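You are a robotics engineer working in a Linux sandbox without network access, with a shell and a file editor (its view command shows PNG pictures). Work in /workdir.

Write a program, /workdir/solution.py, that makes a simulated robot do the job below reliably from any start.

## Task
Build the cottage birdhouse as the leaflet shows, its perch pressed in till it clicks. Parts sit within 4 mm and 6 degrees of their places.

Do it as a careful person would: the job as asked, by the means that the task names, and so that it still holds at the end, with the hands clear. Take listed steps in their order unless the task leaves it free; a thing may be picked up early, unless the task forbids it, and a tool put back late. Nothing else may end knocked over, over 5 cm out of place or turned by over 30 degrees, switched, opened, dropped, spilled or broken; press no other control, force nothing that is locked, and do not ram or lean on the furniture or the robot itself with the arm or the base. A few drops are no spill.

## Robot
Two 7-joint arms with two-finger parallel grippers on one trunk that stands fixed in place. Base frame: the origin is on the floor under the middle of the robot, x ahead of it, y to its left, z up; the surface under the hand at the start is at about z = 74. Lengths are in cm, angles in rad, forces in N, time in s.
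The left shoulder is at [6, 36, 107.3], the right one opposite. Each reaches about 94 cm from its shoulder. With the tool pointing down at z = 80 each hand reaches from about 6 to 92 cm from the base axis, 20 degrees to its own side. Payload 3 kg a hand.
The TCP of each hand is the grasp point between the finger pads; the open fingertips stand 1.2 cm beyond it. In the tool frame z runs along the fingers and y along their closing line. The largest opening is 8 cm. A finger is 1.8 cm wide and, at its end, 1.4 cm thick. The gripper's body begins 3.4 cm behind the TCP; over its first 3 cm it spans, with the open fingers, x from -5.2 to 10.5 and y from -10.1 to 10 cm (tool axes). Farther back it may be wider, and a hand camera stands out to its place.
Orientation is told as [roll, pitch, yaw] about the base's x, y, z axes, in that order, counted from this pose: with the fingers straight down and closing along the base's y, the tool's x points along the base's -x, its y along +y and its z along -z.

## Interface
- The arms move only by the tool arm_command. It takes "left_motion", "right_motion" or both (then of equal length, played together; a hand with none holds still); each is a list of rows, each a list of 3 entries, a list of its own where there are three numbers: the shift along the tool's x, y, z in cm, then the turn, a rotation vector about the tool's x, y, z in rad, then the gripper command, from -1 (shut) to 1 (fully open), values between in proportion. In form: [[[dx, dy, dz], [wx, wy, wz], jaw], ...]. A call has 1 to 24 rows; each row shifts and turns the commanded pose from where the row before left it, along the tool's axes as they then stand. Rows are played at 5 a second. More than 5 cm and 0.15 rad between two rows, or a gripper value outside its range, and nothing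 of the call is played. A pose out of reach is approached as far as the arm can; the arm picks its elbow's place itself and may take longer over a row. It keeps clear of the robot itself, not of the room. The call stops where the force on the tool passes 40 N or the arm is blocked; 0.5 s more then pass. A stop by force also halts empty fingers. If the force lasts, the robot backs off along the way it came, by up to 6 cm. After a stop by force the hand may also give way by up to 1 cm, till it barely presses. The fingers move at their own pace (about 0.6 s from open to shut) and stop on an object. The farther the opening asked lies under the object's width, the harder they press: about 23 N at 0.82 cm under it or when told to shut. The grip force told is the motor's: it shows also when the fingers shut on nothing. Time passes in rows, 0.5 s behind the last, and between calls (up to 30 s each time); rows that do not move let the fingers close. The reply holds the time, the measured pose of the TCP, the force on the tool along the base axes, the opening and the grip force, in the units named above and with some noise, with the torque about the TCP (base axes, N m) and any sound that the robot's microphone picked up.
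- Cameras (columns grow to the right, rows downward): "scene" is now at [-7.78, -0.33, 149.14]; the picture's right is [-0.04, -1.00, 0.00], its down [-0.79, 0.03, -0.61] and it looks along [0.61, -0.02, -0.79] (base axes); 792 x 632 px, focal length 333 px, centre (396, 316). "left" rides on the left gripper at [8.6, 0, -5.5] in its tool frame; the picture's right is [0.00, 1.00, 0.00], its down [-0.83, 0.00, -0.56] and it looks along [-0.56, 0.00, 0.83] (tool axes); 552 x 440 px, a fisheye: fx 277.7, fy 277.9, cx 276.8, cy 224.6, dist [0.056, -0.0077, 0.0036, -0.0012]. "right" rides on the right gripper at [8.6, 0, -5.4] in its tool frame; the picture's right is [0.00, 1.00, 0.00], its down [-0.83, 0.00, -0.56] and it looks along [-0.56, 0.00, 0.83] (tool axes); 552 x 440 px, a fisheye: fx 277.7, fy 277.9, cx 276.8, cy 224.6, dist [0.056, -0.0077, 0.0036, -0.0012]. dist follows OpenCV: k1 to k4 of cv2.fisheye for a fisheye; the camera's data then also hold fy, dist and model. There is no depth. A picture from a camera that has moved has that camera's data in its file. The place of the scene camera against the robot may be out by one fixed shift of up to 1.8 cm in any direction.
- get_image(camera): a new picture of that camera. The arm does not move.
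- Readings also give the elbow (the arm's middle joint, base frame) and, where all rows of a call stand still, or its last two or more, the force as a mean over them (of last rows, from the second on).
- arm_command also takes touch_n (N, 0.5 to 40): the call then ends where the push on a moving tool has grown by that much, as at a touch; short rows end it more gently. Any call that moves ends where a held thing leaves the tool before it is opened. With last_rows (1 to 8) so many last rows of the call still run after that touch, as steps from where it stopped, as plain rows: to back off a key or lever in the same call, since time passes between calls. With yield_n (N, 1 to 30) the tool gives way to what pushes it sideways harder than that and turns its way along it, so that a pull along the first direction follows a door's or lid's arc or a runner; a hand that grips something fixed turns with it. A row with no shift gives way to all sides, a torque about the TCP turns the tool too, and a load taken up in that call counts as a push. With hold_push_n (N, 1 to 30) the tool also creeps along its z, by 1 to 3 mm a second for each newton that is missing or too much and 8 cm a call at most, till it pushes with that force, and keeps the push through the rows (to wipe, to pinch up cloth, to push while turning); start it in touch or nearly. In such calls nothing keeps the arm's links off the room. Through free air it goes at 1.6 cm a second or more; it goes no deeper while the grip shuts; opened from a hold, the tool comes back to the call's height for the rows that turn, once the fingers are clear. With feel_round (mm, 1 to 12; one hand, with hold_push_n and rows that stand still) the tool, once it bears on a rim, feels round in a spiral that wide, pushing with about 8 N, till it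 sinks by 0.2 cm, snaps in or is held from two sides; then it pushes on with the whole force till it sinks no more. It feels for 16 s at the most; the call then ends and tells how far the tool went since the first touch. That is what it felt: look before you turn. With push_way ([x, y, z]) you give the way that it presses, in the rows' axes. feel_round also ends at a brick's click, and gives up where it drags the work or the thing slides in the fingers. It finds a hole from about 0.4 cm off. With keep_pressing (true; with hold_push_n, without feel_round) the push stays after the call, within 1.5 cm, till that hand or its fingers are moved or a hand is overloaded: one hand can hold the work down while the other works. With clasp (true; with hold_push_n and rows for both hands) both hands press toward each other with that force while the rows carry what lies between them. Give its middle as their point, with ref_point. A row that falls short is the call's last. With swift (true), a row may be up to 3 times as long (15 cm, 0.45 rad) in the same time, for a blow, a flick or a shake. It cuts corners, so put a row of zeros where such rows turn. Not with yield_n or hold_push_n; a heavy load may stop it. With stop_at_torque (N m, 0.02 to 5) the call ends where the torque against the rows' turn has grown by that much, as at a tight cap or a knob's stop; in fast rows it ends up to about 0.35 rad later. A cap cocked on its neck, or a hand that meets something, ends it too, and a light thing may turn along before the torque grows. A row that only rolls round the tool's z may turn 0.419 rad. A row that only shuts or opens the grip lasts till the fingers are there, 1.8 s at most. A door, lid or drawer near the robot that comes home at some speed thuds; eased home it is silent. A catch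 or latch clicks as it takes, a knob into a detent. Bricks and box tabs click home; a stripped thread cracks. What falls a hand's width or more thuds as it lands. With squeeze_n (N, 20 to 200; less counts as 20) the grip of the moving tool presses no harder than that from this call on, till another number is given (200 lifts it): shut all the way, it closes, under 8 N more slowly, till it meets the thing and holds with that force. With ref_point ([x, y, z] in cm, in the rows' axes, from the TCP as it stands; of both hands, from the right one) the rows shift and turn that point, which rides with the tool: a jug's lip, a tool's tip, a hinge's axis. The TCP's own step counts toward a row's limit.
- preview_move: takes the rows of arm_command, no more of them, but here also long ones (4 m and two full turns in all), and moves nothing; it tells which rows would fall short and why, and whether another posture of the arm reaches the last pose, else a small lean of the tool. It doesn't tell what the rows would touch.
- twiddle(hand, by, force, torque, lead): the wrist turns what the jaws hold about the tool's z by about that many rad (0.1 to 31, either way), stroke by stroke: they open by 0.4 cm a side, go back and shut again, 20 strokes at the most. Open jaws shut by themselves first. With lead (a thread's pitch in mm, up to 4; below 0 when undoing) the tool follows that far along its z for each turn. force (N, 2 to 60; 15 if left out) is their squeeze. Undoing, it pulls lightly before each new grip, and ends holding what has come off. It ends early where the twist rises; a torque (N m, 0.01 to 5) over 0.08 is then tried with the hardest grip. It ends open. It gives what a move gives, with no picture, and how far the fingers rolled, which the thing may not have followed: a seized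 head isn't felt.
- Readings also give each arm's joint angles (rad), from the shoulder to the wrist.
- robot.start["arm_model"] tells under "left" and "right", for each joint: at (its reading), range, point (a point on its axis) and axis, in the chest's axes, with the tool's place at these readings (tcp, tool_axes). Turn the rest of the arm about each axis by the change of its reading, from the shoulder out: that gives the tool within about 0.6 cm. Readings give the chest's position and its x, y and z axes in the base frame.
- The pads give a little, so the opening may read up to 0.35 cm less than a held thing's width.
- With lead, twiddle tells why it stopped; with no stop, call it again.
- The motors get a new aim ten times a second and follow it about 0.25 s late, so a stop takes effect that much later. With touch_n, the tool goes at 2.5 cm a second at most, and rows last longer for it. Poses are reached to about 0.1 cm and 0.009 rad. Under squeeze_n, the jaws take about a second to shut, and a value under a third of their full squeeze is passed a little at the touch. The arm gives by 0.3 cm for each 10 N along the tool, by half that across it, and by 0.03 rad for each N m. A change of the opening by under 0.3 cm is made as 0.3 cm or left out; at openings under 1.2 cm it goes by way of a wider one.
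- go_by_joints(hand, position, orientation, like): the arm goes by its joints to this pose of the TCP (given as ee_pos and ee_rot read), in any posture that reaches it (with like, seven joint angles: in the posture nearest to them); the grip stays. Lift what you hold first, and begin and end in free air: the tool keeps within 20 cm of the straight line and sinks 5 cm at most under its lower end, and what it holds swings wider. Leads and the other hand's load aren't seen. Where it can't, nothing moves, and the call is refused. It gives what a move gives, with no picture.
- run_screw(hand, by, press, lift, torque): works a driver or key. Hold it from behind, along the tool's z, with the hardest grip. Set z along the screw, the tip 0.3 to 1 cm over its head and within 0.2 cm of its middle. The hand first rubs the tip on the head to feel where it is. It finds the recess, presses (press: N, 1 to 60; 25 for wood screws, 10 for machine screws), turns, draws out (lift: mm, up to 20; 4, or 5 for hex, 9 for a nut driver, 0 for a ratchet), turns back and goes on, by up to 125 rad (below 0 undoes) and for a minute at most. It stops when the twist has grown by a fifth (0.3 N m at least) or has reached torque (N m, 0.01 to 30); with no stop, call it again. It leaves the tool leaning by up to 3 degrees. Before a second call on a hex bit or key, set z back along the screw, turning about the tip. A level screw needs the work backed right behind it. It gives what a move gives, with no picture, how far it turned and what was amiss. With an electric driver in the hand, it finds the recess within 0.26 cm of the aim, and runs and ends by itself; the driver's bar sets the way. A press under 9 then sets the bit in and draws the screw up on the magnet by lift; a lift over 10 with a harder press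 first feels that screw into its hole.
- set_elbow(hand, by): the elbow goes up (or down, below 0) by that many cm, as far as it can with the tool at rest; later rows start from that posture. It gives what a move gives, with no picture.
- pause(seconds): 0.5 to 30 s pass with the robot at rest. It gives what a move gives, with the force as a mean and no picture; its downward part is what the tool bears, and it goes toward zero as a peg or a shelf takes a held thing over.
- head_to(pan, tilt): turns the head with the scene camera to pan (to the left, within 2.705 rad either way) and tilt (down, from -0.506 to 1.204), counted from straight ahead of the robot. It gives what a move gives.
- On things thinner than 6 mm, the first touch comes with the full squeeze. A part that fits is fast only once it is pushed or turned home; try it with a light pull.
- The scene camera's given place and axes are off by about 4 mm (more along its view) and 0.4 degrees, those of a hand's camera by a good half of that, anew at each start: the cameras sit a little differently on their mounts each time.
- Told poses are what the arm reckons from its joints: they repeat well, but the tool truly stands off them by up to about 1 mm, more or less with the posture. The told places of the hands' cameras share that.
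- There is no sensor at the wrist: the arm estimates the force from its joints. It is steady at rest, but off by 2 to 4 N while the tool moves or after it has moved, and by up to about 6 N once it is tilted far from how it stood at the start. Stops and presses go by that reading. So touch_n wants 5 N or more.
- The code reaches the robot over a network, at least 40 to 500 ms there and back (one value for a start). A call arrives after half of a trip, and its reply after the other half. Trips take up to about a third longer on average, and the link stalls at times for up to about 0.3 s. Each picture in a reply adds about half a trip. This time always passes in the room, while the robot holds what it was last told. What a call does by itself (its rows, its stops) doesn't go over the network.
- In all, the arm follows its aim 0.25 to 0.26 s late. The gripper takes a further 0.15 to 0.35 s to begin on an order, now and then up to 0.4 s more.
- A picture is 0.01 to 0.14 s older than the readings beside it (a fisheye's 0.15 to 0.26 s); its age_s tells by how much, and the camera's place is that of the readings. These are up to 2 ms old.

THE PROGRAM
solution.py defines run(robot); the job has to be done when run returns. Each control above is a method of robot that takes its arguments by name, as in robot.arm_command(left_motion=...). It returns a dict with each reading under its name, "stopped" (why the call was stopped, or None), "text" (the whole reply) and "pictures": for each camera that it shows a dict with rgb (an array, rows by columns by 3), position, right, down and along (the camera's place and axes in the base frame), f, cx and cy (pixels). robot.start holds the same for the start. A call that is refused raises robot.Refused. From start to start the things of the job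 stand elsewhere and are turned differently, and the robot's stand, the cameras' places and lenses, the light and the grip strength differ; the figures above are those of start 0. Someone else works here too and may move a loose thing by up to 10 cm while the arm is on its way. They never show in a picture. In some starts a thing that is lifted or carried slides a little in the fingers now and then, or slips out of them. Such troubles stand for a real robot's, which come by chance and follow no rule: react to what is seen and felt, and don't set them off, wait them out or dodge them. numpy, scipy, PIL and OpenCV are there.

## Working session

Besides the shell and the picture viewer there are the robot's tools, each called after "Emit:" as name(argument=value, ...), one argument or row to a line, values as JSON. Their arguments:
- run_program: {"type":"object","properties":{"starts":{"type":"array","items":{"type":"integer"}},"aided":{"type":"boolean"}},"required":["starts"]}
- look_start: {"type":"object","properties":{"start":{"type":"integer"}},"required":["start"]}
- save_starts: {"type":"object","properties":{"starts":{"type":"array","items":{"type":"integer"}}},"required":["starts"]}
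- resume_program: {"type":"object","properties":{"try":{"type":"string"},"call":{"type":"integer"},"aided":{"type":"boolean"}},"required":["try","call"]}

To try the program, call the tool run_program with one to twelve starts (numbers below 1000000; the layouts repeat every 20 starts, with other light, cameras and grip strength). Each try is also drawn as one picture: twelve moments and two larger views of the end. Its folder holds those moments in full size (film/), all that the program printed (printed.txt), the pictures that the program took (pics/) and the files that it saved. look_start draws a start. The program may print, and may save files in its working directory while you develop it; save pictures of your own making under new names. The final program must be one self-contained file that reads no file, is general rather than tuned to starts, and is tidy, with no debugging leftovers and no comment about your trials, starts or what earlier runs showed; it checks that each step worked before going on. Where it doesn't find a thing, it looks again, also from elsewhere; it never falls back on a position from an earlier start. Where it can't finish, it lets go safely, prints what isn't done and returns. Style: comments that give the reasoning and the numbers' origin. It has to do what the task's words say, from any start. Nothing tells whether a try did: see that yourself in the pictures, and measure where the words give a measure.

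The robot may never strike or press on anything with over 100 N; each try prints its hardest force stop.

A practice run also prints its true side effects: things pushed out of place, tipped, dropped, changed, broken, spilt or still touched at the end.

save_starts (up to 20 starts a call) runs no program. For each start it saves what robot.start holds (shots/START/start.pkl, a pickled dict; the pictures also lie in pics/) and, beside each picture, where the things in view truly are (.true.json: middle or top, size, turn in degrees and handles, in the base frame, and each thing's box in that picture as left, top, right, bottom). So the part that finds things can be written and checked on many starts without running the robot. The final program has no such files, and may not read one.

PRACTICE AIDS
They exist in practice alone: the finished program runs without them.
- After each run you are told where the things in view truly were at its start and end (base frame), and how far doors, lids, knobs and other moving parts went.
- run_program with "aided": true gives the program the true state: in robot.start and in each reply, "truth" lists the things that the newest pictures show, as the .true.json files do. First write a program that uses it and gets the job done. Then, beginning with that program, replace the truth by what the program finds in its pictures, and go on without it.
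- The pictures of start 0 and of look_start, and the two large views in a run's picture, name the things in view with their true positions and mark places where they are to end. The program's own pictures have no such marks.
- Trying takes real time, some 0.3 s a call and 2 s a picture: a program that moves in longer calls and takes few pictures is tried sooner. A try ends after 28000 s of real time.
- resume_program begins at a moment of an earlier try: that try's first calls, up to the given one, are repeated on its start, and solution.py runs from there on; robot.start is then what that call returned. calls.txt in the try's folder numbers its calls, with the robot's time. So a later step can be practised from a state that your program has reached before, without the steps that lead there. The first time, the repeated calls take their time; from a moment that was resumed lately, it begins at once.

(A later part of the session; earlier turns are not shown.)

```bash
cd /workdir && cat src/70_hands.py
```

```text
# ------------------------------------------------------------------------------------------------- handling things

# Where a part does not go in at the measured place, it is tried there once more and then round it, on a grid about as
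# fine as the joint's play. The first number counts along the camera's line of sight, where the measurement is least sure.
NUDGES = 0.09 * np.array([(0, 0)] + sorted(itertools.product(range(-3, 4), range(-2, 3)),
                                           key=lambda n: np.hypot(n[0], 1.3 * n[1]))[:23])
SMALL = (CAKE, PLUG, PERCH, FINCH)           # the round parts, which lie about loose and are easily moved out of the way
STRIDES = [stride for stride in itertools.product((-2, 0, 2), repeat=2) if any(stride)]
# A way to bring a thing somewhere: its cost, the posture to set out in, the grasp, and the tool's two poses.
Plan = collections.namedtuple('Plan', 'cost home grasp pick place')


def from_above(shape, pose, grasp):
    """The tool poses for a grasp of a shape at `pose`, as far as they lean by less than 70 degrees and clear the table.
    The fingertips may all but touch it."""
    bodies = (fingers(grasp.opening), 0.04), (HAND, 0.25)
    return [tool for tool in (pose @ T @ grasp.tool for T in shape.turns) if tool[2, 2] < -0.34 and
            all(carry(tool, body.corners)[:, 2].min() > TABLE + least for body, least in bodies)]


def between_pads(way, tool):
    """The direction nearest to `way` in which the hand can go without its pads brushing what stands between them."""
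    return unit(way - tool[:3, 1] * (way @ tool[:3, 1]))


class Hands(Bench):
    """Picking things up, laying them down and putting them into their seats."""

    def __init__(self, robot):
        super().__init__(robot)
        self.failures = []                   # tool poses that did not work out; others are tried before them

    def options(self, arm, thing, pose, grasp, way=Z):
        """Yields (cost, tool pose) for each clear way to have the hand on a thing at `pose`, coming from `way`."""
        blocks = [other for other in self.things if other is not thing and (other is self.base or other.shape.stock)]
        jaws = fingers(grasp.opening)
        for tool in sorted(from_above(thing.shape, pose, grasp), key=lambda T: abs(heading(T))):
            # The fingertips may all but touch the base and the racks, too; all else is given some room.
            if any(gap(body, tool, block.shape, block.pose, least) < least
                   for block in blocks for body, least in ((jaws, 0.04), (HAND, 0.3))):
                continue
            room = min(self.room(arm, shift(*(k * between_pads(way, tool))) @ tool, grasp.opening, [thing, *blocks], 1.5)
                       for k in (0, 2.5, 7))
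            costs = []
            for home in range(len(arm.homes)) if room > 0.25 else ():
                q = arm.posture(tool, home)
                if q is not None and self.arm_room(arm, q) > 1:
                    costs.append(np.sum((q - arm.homes[home]) ** 2) / 4 + (home > 0) + arm.chain.strain(q))
                    if arm.chain.strain(q) < 1:
                        break
            if costs:
                failures = sum(np.less(apart(tool, T), (2.0, 0.3)).all() for T in self.failures)
                yield min(costs) + 3 * (1.5 - room + failures), tool

    def can_take(self, arm, thing, grasps):
        return any(any(self.options(arm, thing, thing.pose, grasp)) for grasp in grasps)

    def can_move(self, thing):
        return any(self.can_take(arm, thing, thing.shape.handles or thing.shape.grasps) for arm in self.arms)

    def plan(self, arm, thing, targets, grasps, way=Z):
        """The best way to bring a thing to one of the targets, or None."""
        pairs, plans = [], []
        for grasp in grasps:
            picks = list(itertools.islice(self.options(arm, thing, thing.pose, grasp), 5))
            places = [option for target in targets if picks
                      for option in itertools.islice(self.options(arm, thing, target, grasp, way), 5)]
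            pairs += [(grasp.cost + a + b, grasp, pick, place) for a, pick in picks for b, place in places]
        for cost, grasp, pick, place in sorted(pairs, key=lambda pair: pair[0])[:12]:
            for home in range(len(arm.homes)):
                q = arm.posture(pick, home)
                if q is None or any(plan.cost <= cost + 0.3 * home for plan in plans):
                    continue
                arch = arm.arch(q, pick, place, max(pick[2, 3], place[2, 3]) + 8)
                if self.arm_room(arm, q) > 1 and self.way(arm, arm.homes[home], arm.lookout, raised(pick, 7),
                                                          grasp.opening):
                    # Without a direct way to the place, it can go by its lookout.
                    strain = arch.strain if arch and self.arm_room(arm, arch.joints) > 1 else 6
                    plans.append(Plan(cost + 0.3 * home + max(strain, arm.chain.strain(q)), home, grasp, pick, place))
        return min(plans, key=lambda plan: plan.cost, default=None)

    def seize(self, arm, thing, targets, grasps, way=Z):
        """Takes hold of a thing. Its `goal` is then that one of the targets, or of their equals, which the grip suits."""
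        if not arm.calibrated:
            self.calibrate(arm)
        for _ in range(5):
            plan = self.plan(arm, thing, targets, grasps, way)
            if plan is None:
                raise OutOfReach(f'there is no way to take the {thing.name}')
            _, home, grasp, pick, place = plan
            dbg('plan', thing.name, arm.side, round(plan.cost, 1), home, pick[:3, 3], round(heading(pick) / DEG), round(heading(place) / DEG))  #dbg
            self.park(arm, home)
            grip, expected = inv(thing.pose) @ pick, thing.pose
            self.failures.append(pick)
            self.travel(arm, shift(*(7 * between_pads(Z, pick))) @ pick, grasp.opening)
            # Only a thing that was seen just now, from straight above, and found where it should be, is reached for.
            if self.relocate(arm, thing) and np.less(apart(thing.pose, expected), (1.0, 0.15)).all():
                break
            self.failures.pop()
        else:
            raise Trouble(f'the {thing.name} does not stay put')
        # A part that leans in its rack is come at where its top is. The hand then goes over to where that belongs, so
        # that the pads straighten it.
        level = thing.holder.pose @ thing.seat if thing.holder else levelled(thing.shape, thing.pose)
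        straight = upright(thing.pose, level)
        aside = ((thing.pose - straight) @ grip)[:3, 3]
        pick = shift(*aside) @ straight @ grip
        arm.settle(shift(*(5 * between_pads(Z, pick))) @ pick)
        # The fingertips may meet the table a little early; on the thing itself they would stop higher.
        if arm.glide(pick, 0.6, touch_n=8):
            grip = grip @ inv(pick) @ arm.pose
        if apart(arm.pose, pick)[0] > 0.6:
            raise Lost(thing.holder or thing) if thing.holder is not self.base else Trouble('the fingers met something')
        if thing.holder:
            arm.go(arm.aim @ shift(y=-aside @ pick[:3, 1]), 0.6)
        arm.grip(0)
        dbg('width', thing.name, arm.reading('grip_width'), arm.reading('force'), arm.reading('grip_force'))  #dbg
        if not -0.45 < arm.opening - grasp.width < 0.25:
            arm.grip(grasp.opening)
            raise Trouble(f'the jaws missed the {thing.name}')
        self.failures.pop()
        thing.origin = thing.pose
        thing.local = thing.seat = inv(grip)
        thing.holder, thing.goal, arm.load, arm.width = arm, place @ inv(grip), thing, arm.opening

    def fetch(self, arm, thing, targets, grasps, way=Z):
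        self.seize(arm, thing, targets, grasps, way)
        arm.go(raised(arm.aim, 1.0 if thing is self.base else 2.5), 0.6)   # the racks' slots are up to 1.6 deep

    def release(self, arm, way=Z, length=6.0):
        """Opens by 5 mm a side, which disturbs no neighbour, and draws back. What it held is left on the base, and
        counts as lost till it has been seen in its seat."""
        if arm.load:
            arm.load.put(arm.load.pose, self.base)
            arm.load.lost, arm.load = True, None
        arm.grip(arm.width + 1.0)
        arm.go(shift(*(length * way)) @ arm.aim, 1.5)

    def move(self, thing, targets):
        """Lays a thing down elsewhere on the table, with the nearer arm that can."""
        grasps = thing.shape.handles or thing.shape.grasps
        self.park_both()
        for arm in self.nearest(thing.middle[1]):
            if self.plan(arm, thing, targets, grasps):
                self.fetch(arm, thing, targets, grasps)
                self.lay_down(arm, thing.goal)
                self.relocate(arm, thing)
                return
        raise OutOfReach(f'there is no way to move the {thing.name}')

    def lay_down(self, arm, pose):
        """Lowers the held thing to a pose on the table till it is felt to touch, and lets go of it there."""
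        thing = arm.load
        self.travel(arm, raised(pose, 1.5) @ inv(thing.local))
        arm.feel(-Z, 1.6, 0.2, 7)
        arm.load = None
        thing.put(pose)
        self.release(arm)

    def clear(self, arm, tool, thing):
        """Can the shut hand be at this pose, and touch nothing but that thing?"""
        return self.room(arm, tool, 0, [thing], 1) > 0.25 and arm.posture(tool) is not None and \
            self.arm_room(arm, arm.posture(tool)) > 1

    def contacts(self, thing, point, back=None):
        """The best few (arm, tool pose) with the shut fingertips at a point, or so far `back` that they clear a thing."""
        found = []
        for yaw, (lean, _, cost) in itertools.product(np.arange(-180, 180, 15) * DEG, LEANS):
            tool = tool_at(point, yaw, lean) @ shift(0.9 * np.sign(lean), 0, -1.2)     # a leaning tip is lowest at its edge
            while back is not None and gap(fingers(0), tool, thing.shape, thing.pose, 0.3) < 0.3:
                tool = shift(*(0.3 * back)) @ tool
            for arm in self.arms:
                if all(self.clear(arm, raised(tool, k), thing) for k in (0, 2.5, 7)):
                    q = arm.posture(tool)
                    found.append((cost + np.sum((q - arm.homes[0]) ** 2) / 4 + arm.chain.strain(q), arm, tool))
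        return [(arm, tool) for _, arm, tool in sorted(found, key=lambda f: f[0])[:12]]

    def bearings(self, thing, grid):
        """Yields (arm, tool pose, strides) for moving a thing without a grip. A flat one follows fingertips that bear
        on its top in all directions. A round one would roll from under them, so it is pushed straight on from behind."""
        skin = carry(thing.pose, thing.shape.skin)
        if thing.shape in SMALL:
            for stride in STRIDES:
                point, back = np.r_[thing.middle[:2], skin[:, 2].min() + 0.3], -unit(carry(grid, (*stride, 0)))
                yield from ((arm, tool, [stride]) for arm, tool in self.contacts(thing, point, back))
        else:
            for end in (0, 4, -4) if thing.shape is POST else (0,):
                x, y, _ = carry(thing.pose, thing.shape.middle + end * Z)
                point = x, y, skin[np.hypot(skin[:, 0] - x, skin[:, 1] - y) < 1.5, 2].max()
                yield from ((arm, tool, STRIDES) for arm, tool in self.contacts(thing, point))

    def ways_out(self, thing):
        """Yields the arm and its tool's poses for each way, the best first, on which a thing can be slid to where it can
        be gripped. The ways run on a grid that is square to the thing. If that leans, it will lie flat once it moves."""
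        start, level = thing.local, levelled(thing.shape, thing.pose, np.inf)
        x, y = level[:2, np.argmin(np.abs(level[2, :3]))]
        grid = turn(Z, np.arctan2(y, x))

        def moved(cell, T):
            return shift(*carry(grid, (*cell, 0))) @ T

        def gaps(pose):
            return np.array([gap(thing.shape, pose, t.shape, t.pose, 1) for t in self.things if t is not thing])

        least = np.minimum(gaps(level), 0) - 0.15                  # it may brush past things, but that is dearer
        queue, seen = [(0, [(0, 0)], list(self.bearings(thing, grid)))], set()
        while queue:
            cost, cells, bearings = heapq.heappop(queue)
            if cells[-1] in seen or len(cells) > 12:
                continue
            bearings = [(arm, T, strides) for arm, T, strides in bearings if self.clear(arm, moved(cells[-1], T), thing)]
            if not bearings:
                continue
            seen.add(cells[-1])
            thing.local = moved(cells[-1], level)
            free, thing.local = len(cells) > 1 and self.can_move(thing), start
            if free:
                yield bearings[0][0], [moved(cell, bearings[0][1]) for cell in cells]
            for stride in STRIDES:
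                cell = tuple(np.add(cells[-1], stride))
                room, fit = gaps(moved(cell, level)), [bearing for bearing in bearings if stride in bearing[2]]
                if (room > least).all() and within(carry(moved(cell, level), thing.shape.middle)[:2], self.table, 3):
                    heapq.heappush(queue, (cost + np.hypot(*stride) + 6 * np.sum(room < 1), cells + [cell], fit))

    def slide(self, thing):
        """Where the hand has no room to grip a lying thing, it slides that into the open with its shut fingertips. The
        thing lags and turns, so of the best few ways the one is taken that leads farthest."""
        ways = list(itertools.islice(self.ways_out(thing), 3))
        if not ways:
            raise OutOfReach(f'there is no way to get at the {thing.name}')
        arm, path = max(ways, key=lambda way: apart(way[1][0], way[1][-1])[0])
        dbg('slide', thing.name, arm.side, thing.middle, path[0][:3, 3], path[-1][:3, 3], round(heading(path[0]) / DEG), path[0][2, 2].round(2))  #dbg
        self.travel(arm, raised(path[0], 7), 0)
        thing.lost = True
        arm.go(raised(path[0], 1.0), 1.0, touch_n=10)
        sink = 0
        if thing.shape not in SMALL:         # to bear on it, the hand aims 0.2 cm deeper than the touch: that makes 5 N
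            arm.feel(-Z, 2.2, 0.15, 6)
            sink = path[0][2, 3] - arm.pose[2, 3] + 0.2
        for T in path:
            if arm.glide(raised(T, -sink), 0.5, touch_n=15):
                break
            dbg('slid to', arm.pose[:3, 3], arm.reading('force'))  #dbg
        thing.put(shift(*(arm.pose - path[0])[:2, 3]) @ thing.pose)
        arm.go(raised(arm.pose, 7), 1.5, slack=1.5)
        arm.grip(4)
        self.seek(thing)

    def follow_slide(self, view, thing):
        """Notes if a held part has slid or turned in the fingers. Its edges run close together, so that a fit catches
        on the wrong ones; it is therefore begun at every 3 mm of the way down, as far as the pads would still hold it."""
        def best(starts, spread, reaches=(6, 4, 2, 2)):
            fits = [self.measure([view], {thing: spread}, reaches)[thing] for thing.local in starts]
            return max(fits, key=lambda fit: fit[0])

        down, pads = unit(-view.tool[2, :3] * (1, 0, 1)), fingers(round(view.arm.opening - 0.6, 1))
        starts = [shift(*slide) @ thing.seat for slide in [0.3 * X, -0.3 * X, *np.outer(np.arange(-0.6, 3.1, 0.3), down)]]
        starts = [thing.seat] + [T for T in starts if gap(pads, np.eye(4), thing.shape, T, 1) < 0]
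        kept, slid = best(starts[:1], HELD), best(starts, SLID)
        # One picture tells depth poorly, so by chance alone a freer fit finds more of the edges. That is taken off.
        if thing.shape is FINCH:             # held at two round ends, it readily pitches by up to 8 degrees
            chance = 0.08
            turned = best([turn(thing.seat[:3, 1], angle) @ T for angle in (0, 0.1, -0.1) for T in starts],
                          PITCHED, (9, 5, 3, 2))
        else:
            chance = 0.19
            turned = best([turn(Y, angle) @ slid[1] for angle in (0, 0.12, -0.12, 0.24, -0.24)], TURNED, (14, 9, 5, 3, 2))
        gains = [kept[0], slid[0] - chance, turned[0] - 1.7 * chance]
        _DBG['slide'] = gains, slid[1] @ inv(thing.seat), turned[1] @ inv(thing.seat)  #dbg
        np.argmax(gains) and dbg('slid', np.round(gains, 2), (slid[1] @ inv(thing.seat))[:3, 3].round(2), rotvec(turned[1] @ inv(thing.seat)).round(2))  #dbg
        thing.local = thing.seat = [thing.seat, slid[1], turned[1]][np.argmax(gains)]

    def sight(self, arm, also, bar=0.65):
        """Measures the held part and the base, and `also` some parts on that, in one picture, so that the camera's own
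        errors cancel. Unless the base has been sought already, it or one of those parts has to reach `bar`."""
        view, thing = arm.look(), arm.load
        self.follow_slide(view, thing)
        for other in also:
            other.local = other.seat
        self.follow_base(view, also)
        fits = self.measure([view], {thing: HELD, self.base: LYING, **dict.fromkeys(also, SEATED)}, (4, 3, 2, 2))
        if max(fits[other][0] for other in (self.base, *also)) < (0.4 if self.base.sought else bar):
            raise Lost(self.base)
        if fits[thing][0] < 0.25:
            raise Trouble(f'the {thing.name} does not sit in the fingers as it should')
        for other, (support, local) in fits.items():
            if support > 0.3 or other is self.base:
                other.local = local
        return view

    def line_up(self, arm, seat, tip, height, way, also):
        """Brings the held part's `tip` to `height` over where it enters. `seat` gives the part's aim in the room."""
        thing = arm.load
        for attempt in range(5):
            view = self.sight(arm, also, 0.4)                      # so close, the part hides much of its seat
            want, have = shift(*(height * way)) @ seat(), view.tool @ thing.local
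            error = carry(want, tip) - carry(have, tip)
            askew = rotvec(want @ inv(have))
            dbg('line_up', error.round(3), askew.round(3))  #dbg
            across = np.linalg.norm(np.cross(error, way))
            if np.linalg.norm(askew) > 0.012 and attempt < 2:
                arm.settle(want @ inv(thing.local))
                continue
            if across > 0.025 or abs(error @ way) > 0.1:
                arm.glide(shift(*error) @ arm.aim, 0.8)
            if across < 0.15:
                return
        raise Trouble(f'the {thing.name} will not line up')

    def insert(self, arm, seat, depth, hosts):
        """Puts the held part down into its seat, which is `depth` deep. `hosts` are the parts that take it, if not the
        base: the two posts for a wall, the roof for the finch."""
        thing = arm.load
        tip = (0, 0, thing.shape.corners[:, 2].min())

        def aim():
            if len(hosts) != 2:
                return hosts[0].pose @ inv(hosts[0].seat) @ seat if hosts else self.base.pose @ seat
            a, b = (carry(post.pose, (0, 0, POST_TOP)) for post in hosts)
            yaw = yaw_of(self.base.pose @ seat)
            return flat(*(a + b)[:2] / 2, self.base.pose[2, 3], yaw + wrap(np.arctan2(*(b - a)[1::-1]) - yaw, np.pi))

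        self.travel(arm, raised(self.base.pose @ seat, depth + 3.2) @ inv(thing.local))   # it may have slid by 3 cm
        self.sight(arm, hosts)
        arm.settle(raised(aim(), depth + 0.4) @ inv(thing.local))
        # Each push is long enough to meet the seat's floor, even if the part is 4 mm higher than it seems.
        first = min(depth, 1.6) + 0.4
        # The camera sees the finch nearly from the level of its peg, which makes its distance twice as unsure.
        ahead = unit((carry(arm.aim @ CAMERA, (0, 0, 0)) - thing.middle) * (1, 1, 0))
        for nudge in NUDGES @ [ahead * (-2 if thing.shape is FINCH else 1), np.cross(Z, ahead)]:
            self.line_up(arm, lambda: shift(*nudge) @ aim(), tip, depth + 0.4, Z, hosts)
            top = arm.aim[2, 3]
            left = arm.feel(-Z, first + 0.4, 0.12, 7) - 0.4
            if left < 0.55 and depth > first:                      # a wall has found its grooves, and goes on faster
                left = arm.feel(-Z, depth + 0.4 - first + left - 0.7, 0.4, 8)
                left = arm.feel(-Z, 0.7 + left + 0.4, 0.12, 7) - 0.4
            dbg('left', round(left, 2), arm.reading('force'))  #dbg
            if left < 0.55:
                break
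            arm.go(raised(arm.aim, top - arm.aim[2, 3]), 0.5)
        else:
            raise Trouble(f'the {thing.name} does not go in')
        self.release(arm)
        dbg('rel', (inv(seat) @ thing.local)[:3, 3])  #dbg

    def check_seat(self, arm, thing, seat):
        """Looks, also from farther up, whether a part that has left the hand sits in its seat."""
        thing.local = thing.seat = seat
        for height in (0, 5):
            arm.go(raised(arm.aim, height), 2.0, slack=1.5)
            if thing in self.locate(arm.look(), thing):
                thing.lost = False
                return
        raise Lost(thing, 'is not seen in its seat')
```

```bash
cd /workdir && cat src/60_bench.py
```

```text
# ----------------------------------------------------------------------------------------- knowing where things are

# How far a thing may be from where it is thought to be: a shift and a turn along the axes of what carries it.
LYING = (0.3, 0.3, 0.03, 0.002, 0.002, 0.03)           # on the table, it can only slide and turn
HELD = (0.05, 0.03, 0.03, 0.008, 0.005, 0.008)         # between the pads, it sits much as it was gripped,
SLID = (0.08, 0.03, 0.15, 0.008, 0.005, 0.008)         # unless it has slid along them
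TURNED = (0.3, 0.03, 0.3, 0.008, 0.04, 0.008)          # or has turned about their closing line
PITCHED = (0.15, 0.15, 0.15, 0.06, 0.02, 0.06)         # or, if it is round, about another axis
SEATED = (0.05, 0.05, 0.03, 0.003, 0.003, 0.04)        # in its seat, it has only the joint's play
RACKED = (0.06, 0.04, 0.02, 0.025, 0.005, 0.008)       # the racks' slots let a part lean
TUMBLED = (0.4, 0.4, 0.4, 0.1, 0.1, 0.1)               # after a fall, it may lean any way
KNOWN = (1e-4,) * 6
# The perch's press slides the house to its rear by up to 2 cm. A fit finds its way from about 1 cm off.
SLIPS = [shift(x, y) for y in (0, 0.8, 1.6, 2.4, -0.8, -1.6) for x in (0, 1, -1)]


class Bench:
    """The two arms, and what is known of the things on the table."""

    def __init__(self, robot):
        self.robot, self.things = robot, []
        self.left, self.right = self.arms = Arm(robot, 'left'), Arm(robot, 'right')
        self.base = self.table = None
        self.head_shift = np.zeros(3)        # correction of the scene camera's told place

    def every(self, shape):
        return [thing for thing in self.things if thing.shape is shape]

    def partner(self, arm):
        return self.left if arm is self.right else self.right

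    def nearest(self, y, arms=()):
        """These arms, or both, with the one first that is handier at that y. The right one has a little more to do."""
        return sorted(arms or self.arms, key=lambda arm: -arm.sign * (y - 10))

    def riders(self, holder):
        return [thing for thing in self.things if thing.holder is holder]

    def overview(self):
        view = View(self.robot.get_image(camera='scene')['pictures']['scene'])
        view.pose = shift(*self.head_shift) @ view.pose
        view.screens = [(shape, arm.pose) for arm in self.arms for shape in (HAND, fingers(arm.opening))]
        return view

    def lookouts(self):
        """Sets of views of the table: first from the side, then with each hand farther in and out."""
        self.park_both()
        yield [self.overview(), self.left.look(), self.right.look()]
        for arm, x, y in ((self.right, 48, -12), (self.right, 66, -30), (self.left, 52, 15), (self.right, 44, -55)):
            if not arm.load:
                self.park_both()
                self.travel(arm, tool_at((x, y, 107), 0, 25 * DEG))
                view = arm.look()
                self.park(arm)
                yield [view]

    def survey(self):
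        """Finds everything on the table: roughly at first, and again when the base's true place is known."""
        self.things, self.base = [], None
        self.take_stock()
        self.calibrate(self.nearest(self.base.middle[1])[0])
        self.things = [self.base]
        self.take_stock()

    def take_stock(self):
        """Finds what is not known yet. Large things go first, so that their colours can't pass for small ones."""
        missing = [shape for shape in (BASE, ROOF, WALL_RACK, POST_RACK, FENCE_RACK, LEAFLET, CAKE, FINCH, PLUG, PERCH)
                   if not self.every(shape)]
        for views in self.lookouts():
            if len(views) > 1:
                self.set_head_right(*views)
            for shape in list(missing):
                pose = find(shape, self.searches(views, self.things))
                if pose is not None:
                    missing.remove(shape)
                    thing = Thing(shape, pose)
                    self.things += [thing] + [Thing(part, T, thing) for part, T in shape.stock]
            if not set(missing) - {LEAFLET}:
                self.base = self.every(BASE)[0]
                return
        raise Trouble('not found: ' + ', '.join(shape.name for shape in missing))

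    def set_head_right(self, scene, *hands):
        """The scene camera may be 2 cm off its told place. The base, as the hands have seen it, shows by how much."""
        self.table = Search(scene).table()
        pose = self.base.pose if self.base else find(BASE, self.searches(hands, ()))
        if pose is not None:
            x, support = align([(scene, BASE, scene.screens)], lambda x: [inv(shift(*x) @ scene.pose) @ pose], [1, 1, 1],
                               (10, 8, 5, 3, 2))
            if support[0] > 0.6:
                self.head_shift, scene.pose = self.head_shift + x, shift(*x) @ scene.pose
                self.table = Search(scene).table()

    def watch(self):
        """Looks whether someone else has moved a loose thing, which might then be in the hands' way."""
        racks = [thing for thing in self.things if thing.shape.stock]
        search, = self.searches([self.overview()], racks)
        for thing in self.things:
            if not (thing.holder or thing.sought or thing in racks or thing.shape is LEAFLET):
                if search.vacated(thing.shape, thing.pose):
                    raise Lost(thing, 'has been moved')

    def measure(self, views, spreads, reaches=(6, 4, 2, 2)):
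        """Fits things to views; `spreads` maps each to how far off it may be. What rides on a thing goes with it.
        Returns for each the share of its edges that the two best views bear out, and its new pose in its holder."""
        things = list(spreads)
        frames = [np.eye(4) if thing.holder in self.arms else
                  shift(*carry(thing.local, (0, 0, 0) if thing.holder else thing.shape.middle)) for thing in things]

        def local(thing, x):
            if thing not in spreads:
                return thing.local
            k = things.index(thing)
            return frames[k] @ step(x[6 * k:6 * k + 6]) @ inv(frames[k]) @ thing.local

        def pose(thing, x, view):
            if thing.holder in self.arms:
                return (view.tool if thing.holder is view.arm else thing.holder.pose) @ local(thing, x)
            return local(thing, x) if thing.holder is None else pose(thing.holder, x, view) @ local(thing, x)

        def screens(thing, view):
            eye, still = view.pose[:3, 3], np.zeros(6 * len(things))
            far = np.linalg.norm(thing.middle - eye) + thing.shape.radius
            hand = list(view.screens)
            if view.arm and thing.holder is view.arm:              # its ends show between the pads, so they get no margin
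                hand[0] = fingers(round(view.arm.opening + 0.4, 1)), view.tool
            return hand + [(other.shape, pose(other, still, view)) for other in self.things
                           if other is not thing and np.linalg.norm(other.middle - eye) - other.shape.radius < far]

        pairs = list(itertools.product(things, views))
        x, support = align([(view, thing.shape, screens(thing, view)) for thing, view in pairs],
                           lambda x: [inv(view.pose) @ pose(thing, x, view) for thing, view in pairs],
                           np.concatenate(list(spreads.values())), reaches)
        support = np.sort(support.reshape(len(things), -1))[:, -2:].mean(axis=1)
        len(things) > 1 and dbg('fit', getattr(views[0], 'n', ''), *[f'| {t.name} {s:.2f} ' + ' '.join('%.2f' % v for v in x[6 * k:6 * k + 3]) + ' r ' + ' '.join('%d' % (1e3 * v) for v in x[6 * k + 3:6 * k + 6]) for k, (t, s) in enumerate(zip(things, support)) if spreads[t] is not KNOWN and (k < 2 or len(things) < 5 or s < .6)])  #dbg
        return {thing: (support[k], local(thing, x)) for k, thing in enumerate(things)}

    def follow_base(self, view, riders=()):
        """Notes if the base has slid, with these parts on it. Its slots then pass for its front edge, and bear out up to
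        0.7 of the edges. So a middling fit is begun again round about, and yields to a good and clearly better one."""
        start, tries = levelled(BASE, self.base.local), []
        for self.base.local in (start @ slip for slip in SLIPS):
            fits = self.measure([view], {self.base: LYING, **dict.fromkeys(riders, KNOWN)}, (14, 9, 5, 3, 2))
            support, pose = fits[self.base]
            if not tries or support > 0.7:
                tries.append((np.mean([fit[0] for fit in fits.values()]) + 0.12 * (not tries), pose))
            if support > 0.9:
                break
        self.base.local = levelled(BASE, max(tries, key=lambda t: t[0])[1])
        np.argmax([t[0] for t in tries]) and dbg('base slid', np.round([t[0] for t in tries], 2), (inv(start) @ self.base.local)[:2, 3])  #dbg

    def searches(self, views, known, anywhere=False):
        """The views, ready for a search by colours that leaves out what the `known` things hide."""
        for view in views:
            view.search = view.search or Search(view, self.table)
            view.search.reopen([(thing.shape, thing.pose) for thing in known], anywhere)
        return [view.search for view in views]

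    def lookalikes(self, thing):
        """The other things whose colours could pass for this one's."""
        def tints(shape):
            own = shape.patches[:1] if shape.stock else shape.patches
            return {'wood' if colour in ('cork', 'rack') else colour for colour, _ in own}
        return [other for other in self.things
                if other is not thing and (other.shape is LEAFLET or tints(other.shape) & tints(thing.shape))]

    def identify(self, thing, views):
        """Seeks a thing however it lies. Returns the support of its edges, the agreement of its colours, and its pose."""
        searches, fits = self.searches(views, self.lookalikes(thing)), [(0, 0, 0, None)]
        before = thing.local, thing.holder
        # It may as well have dropped back to where it came from, or to where it was going.
        for guess in find_fallen(thing.shape, searches) + [T for T in (thing.origin, thing.goal) if T is not None]:
            for T in [np.eye(4)] + thing.shape.mistakes:
                thing.put(guess @ T)
                pose = levelled(thing.shape, self.measure(views, {thing: TUMBLED}, (8, 5, 3, 2))[thing][1])
                thing.put(pose)
                support, pose = self.measure(views, {thing: LYING}, (3, 2))[thing]
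                colours = agreement(thing.shape, searches, pose, np.eye(4))
                fits.append((support + colours + 0.1 * (not leans(thing.shape, pose)), support, colours, pose))
        thing.local, thing.holder = before
        _DBG['fits'] = fits  #dbg
        return max(fits, key=lambda fit: fit[0])[1:]

    def locate(self, view, thing, bar=0.6):
        """Measures a thing together with what it stands in, or what stands in it: first as one, then each part for
        itself. Returns those of them that the picture shows; for that, the thing's edges and colours must reach `bar`."""
        whole = thing.holder or thing
        riders, before = self.riders(whole), whole.local
        turns = [np.eye(4)] + whole.shape.mistakes * (whole is not self.base)   # of the base, too little is seen for that
        starts = [levelled(whole.shape, before @ T) for T in turns]
        if whole is self.base and riders:
            self.follow_base(view)
            if apart(whole.local, before)[0] > 0.3:
                starts.append(whole.local)
        else:                                                      # a silhouette leads from farther off than the edges do
            middle = shift(*carry(starts[0], whole.shape.middle))
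            _, place, rest = climb(whole.shape, self.searches([view], self.lookalikes(whole), True), middle,
                                   inv(middle) @ starts[0], (0, 1, 5))
            if apart(place, middle)[0] < 2.6:                      # at half a rack's pitch, a part passes for the next
                starts += [levelled(whole.shape, place @ rest @ T) for T in turns]

        def colours(thing):
            return agreement(thing.shape, self.searches([view], self.lookalikes(thing), True), thing.pose, np.eye(4))

        for rider in riders:
            rider.local = rider.seat
        tries = []
        for whole.local in starts:
            fits = self.measure([view], {whole: LYING, **dict.fromkeys(riders, KNOWN)}, (12, 8, 5, 3, 2))
            whole.local = fits[whole][1]
            tries.append((np.mean([support for support, _ in fits.values()]) + 2 * colours(whole), fits))
        fits = max(tries, key=lambda t: t[0])[1]
        whole.local = fits[whole][1]
        if riders:
            play = SEATED if whole is self.base else RACKED
            fits = self.measure([view], {whole: LYING, **dict.fromkeys(riders, play)}, (10, 6, 3, 2, 2))
            whole.local = fits[whole][1]
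        if whole.shape.stock and thing is not whole:               # a slot's play lets it lean farther than one fit reaches
            for lean in (0.035, -0.035, 0.07, -0.07):
                thing.local = thing.seat @ turn(X, lean)
                fits[thing] = max(fits[thing], self.measure([view], {thing: RACKED})[thing], key=lambda fit: fit[0])
        thing.local = fits[thing][1]
        # A part that is there shows at least 0.7 of its edges; its empty seat may show 0.4 of them, but not its colour.
        shown = {other: fits[other][0] > 0.5 for other in fits}
        shown[thing] = fits[thing][0] + min(0.4 * colours(thing), 0.3) > bar
        dbg('locate', getattr(view, 'n', ''), thing.name, round(fits[thing][0], 2), round(colours(thing), 2), np.round([t[0] for t in tries], 2), shown[thing])  #dbg
        for rider in riders:
            rider.local = fits[rider][1] if shown[rider] else rider.seat
        if not any(shown.values()):
            whole.local = before
        elif whole.shape.turns is ANY_TURN:                        # the turn of a round thing can't be seen
            whole.local = whole.local @ turn(Z, -yaw_of(inv(before) @ whole.local))
        return [other for other in fits if shown[other]]

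    def relocate(self, arm, thing):
        """Measures a thing; if it isn't where it was, it is sought. Tells whether it was found at the first look.
        A fit that has caught on the wrong edges reaches up to 0.8, so a thing that isn't plain to see is sought once."""
        whole = thing.holder or thing
        doubtful = whole is not self.base or not self.riders(whole)
        seen = self.locate(arm.look(), thing, 0.88 if doubtful and not whole.sought else 0.6)
        if thing not in seen:
            self.seek(thing if seen and (whole.sought or not doubtful) else whole)
        else:
            whole.sought = False
        return thing in seen

    def circle(self, arm, point, stations):
        """Views of a point from those of the stations, given as (yaw, lean, distance), that the hand can get to."""
        views = []
        for yaw, lean, distance in stations:
            for extra in (0, 5, 10):
                T = arm.eye_on(point, distance + extra, -arm.sign * yaw * DEG, lean * DEG)
                if arm.posture(T) is not None and min(self.room(arm, T), self.arm_room(arm, arm.posture(T))) > 2.5:
                    self.travel(arm, T)
                    views.append(arm.look())
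                    break
        return views

    def close_views(self, thing):
        """Views of where a thing is thought to be, from far enough to clear it however it stands."""
        views, point = [], np.r_[thing.middle[:2], TABLE + 2]
        for arm in sorted(self.arms, key=lambda arm: -arm.sign * (point[1] - 5)):
            if len(views) < 2 and not arm.load:
                self.park(self.partner(arm))
                if not arm.calibrated and thing is not self.base:
                    self.calibrate(arm)
                views += self.circle(arm, point, ((0, 25, 30), (-55, 0, 30), (55, 0, 30), (130, 10, 30)))
        return views

    def seek(self, thing):
        """Finds a thing that has fallen or been moved: round where it was last, or else anywhere on the table. It takes
        two views that bear it out; of all but the largest things, close ones."""
        near = np.inf if thing.shape in (BASE, ROOF) else 42
        thing.put(flat(*thing.pose[:2, 3], 0, yaw_of(thing.pose)) @ thing.shape.rests[0])
        thing.lost = True
        for views in itertools.chain([self.close_views(thing)], self.lookouts()):
            for again in (True, False):
                support, colours, pose = self.identify(thing, views) if views else (0, 0, None)
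                dbg('seek', thing.name, [getattr(v, 'n', '') for v in views], round(support, 2), round(colours, 2), None if pose is None else (carry(pose, thing.shape.middle).round(1), pose[2, :3].round(2), levelled(thing.shape, pose) is not pose))  #dbg
                if colours < 0.3:
                    break
                thing.put(pose)
                if support > 0.5 and sum(np.linalg.norm(view.pose[:3, 3] - thing.middle) < near for view in views) > 1:
                    thing.lost, thing.sought = False, True
                    return
                views = self.close_views(thing) if again else []
        raise Lost(thing, 'is not to be found')

    def calibrate(self, arm):
        """Finds the true place of a hand's camera from views of the base that it takes from all sides. If the base is
        out of its reach as yet, the told place has to do for the time being."""
        views = self.circle(arm, self.base.pose[:3, 3].copy(), ((0, 10, 36), (0, 25, 22), (60, 15, 22), (120, 15, 22),
                                                                (170, 0, 28), (-60, 15, 22), (-90, -10, 28), (0, 0, 23)))
        if len(views) > 2:
            if not self.locate(views[0], self.base):
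                raise Lost(self.base)
            pose = levelled(BASE, self.base.pose)
            others = [(thing.shape, thing.pose) for thing in self.things if thing is not self.base]
            x, support = align([(view, BASE, view.screens + others) for view in views],
                               lambda x: [inv(view.pose @ step(x[6:])) @ pose @ step(x[:6]) for view in views],
                               (0.5, 0.5, 0.1, 0.002, 0.002, 0.03) + (0.3,) * 3 + (0.006,) * 3, (12, 8, 5, 3, 2, 2))
            dbg('calib', arm.side, x.round(3), support.round(2))  #dbg
            if np.median(support) < 0.6:
                raise Lost(self.base, f'does not agree with the views of the {arm.side} camera')
            self.base.local, arm.mount, arm.calibrated = pose @ step(x[:6]), arm.mount @ step(x[6:]), True
        self.park(arm)

    # ----------------------------------------------------------------------------------------------- moving about

    def obstacles(self, arm, spared=()):
        return [(t.shape, t.pose) for t in self.things if t not in spared and arm not in (t.holder, t.carrier)] + [
            (HAND, self.partner(arm).aim)]

    def headroom(self, points):
        """How far points are from the table's top and from the porch's wall, which is 18 to 20 cm to its right."""
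        return np.minimum(points[:, 2] - TABLE, points[:, 1] - (-70 if self.table is None else self.table[0, 1] - 16))

    def room(self, arm, tool, opening=None, spared=(), limit=3.0):
        """The least gap between the hand at `tool`, with what it holds, and all but the `spared` things."""
        bodies = [(HAND, tool), (fingers(arm.opening if opening is None else opening), tool)]
        if arm.load:
            bodies += [(t.shape, tool @ inv(arm.pose) @ t.pose) for t in [arm.load] + self.riders(arm.load)]
        return min(self.headroom(carry(tool, HAND.corners)).min(),
                   *(gap(*body, *other, limit) for other in self.obstacles(arm, spared) for body in bodies))

    def arm_room(self, arm, joints):
        """The same for wrist and forearm at these joint angles."""
        balls, radii, other, limit = arm.chain.balls(joints), Chain.BALLS[:, 2], self.partner(arm), 3.0
        post = np.hypot(*(balls - other.chain.shoulder).T[:2])     # the robot stops 22 cm short of the other arm's root
        gaps = [(cdist(carry(pose, shape.skin), balls) - radii).min() for shape, pose in self.obstacles(arm)
                if (cdist([carry(pose, shape.middle)], balls) - radii).min() < shape.radius + limit]
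        return min(limit, (self.headroom(balls) - radii).min(), post.min() - 22, *gaps,
                   (cdist(other.chain.balls(other.joints), balls) - radii - radii[:, None]).min())

    def way(self, arm, joints, start, goal, opening=None):
        """The lowest arch that clears everything by 2 cm, or a higher one if that spares the joints; else None."""
        best = None
        # Between a high and a low pose the way slopes, down to 8 cm over the low one. The arm reaches farther there.
        low, high = sorted([start[2, 3], goal[2, 3]])
        for height in np.arange(min(high, low + 8), 124, 2.0):
            arch = arm.arch(joints, start, goal, height)
            if arch and (best is None or arch.strain < best.strain - 0.6) and self.room(arm, arch.path[0], opening) > 2 \
                    and all(self.room(arm, T, opening) > 2 and self.arm_room(arm, q) > 1.5 for T, q in arch.crossing):
                best = arch
                if best.strain < 2:
                    break
        return best

    def follow(self, arm, arch, goal, opening=None):
        arm.go(arch.path[0], slack=1.5)
        if opening is not None:
            arm.set_jaws(opening)
        for T in arch.path[1:]:
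            arm.go(T, slack=1.5)
        arm.go(goal, touch_n=12)             # something may have been put under the hand since it last looked
        dbg('joints', (arm.joints - arch.joints).round(2), round(arch.strain, 2)) if np.abs(arm.joints - arch.joints).max() > .25 else 0  #dbg

    def travel(self, arm, goal, opening=None):
        """Goes up, across and down to `goal`; if need be by way of the lookout, where it can change its posture."""
        arch = self.way(arm, arm.joints, arm.aim, goal, opening)
        if (arch is None or arch.strain > 3.6) and not (arm.load and arm.load is self.base):
            ways = [self.way(arm, q, arm.lookout, goal, opening) for q in arm.homes]
            strains = [way.strain if way else np.inf for way in ways]
            if min(strains) < (arch.strain - 1 if arch else np.inf):
                dbg('detour', arch and arch.strain, strains)  #dbg
                self.park(arm, int(np.argmin(strains)))
                arch = self.way(arm, arm.joints, arm.aim, goal, opening)
        if arch is None:
            raise Trouble(f'there is no clear way for the {arm.side} hand')
        self.follow(arm, arch, goal, opening)

    def park(self, arm, home=0):
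        """Takes a hand to its lookout. Turning to and fro lets the elbow wander, so that is set right there, too."""
        if max(apart(arm.aim, arm.lookout)) > 0.2:
            arch = self.way(arm, arm.joints, arm.aim, arm.lookout)
            try:
                if arch:
                    self.follow(arm, arch, arm.lookout)
            except Lost:
                raise
            except Trouble:
                arch = None
            if arch is None:                 # no straight way leads out of this posture, but one by the joints does
                arm.glide(arm.lifted(arm.aim, 112), 2.0, touch_n=10)
        if max(apart(arm.aim, arm.lookout)) > 0.2 or np.abs(arm.joints - arm.homes[home]).max() > 0.2:
            arm.go_home(home)

    def park_both(self):
        for arm in self.arms:
            self.park(arm)
```

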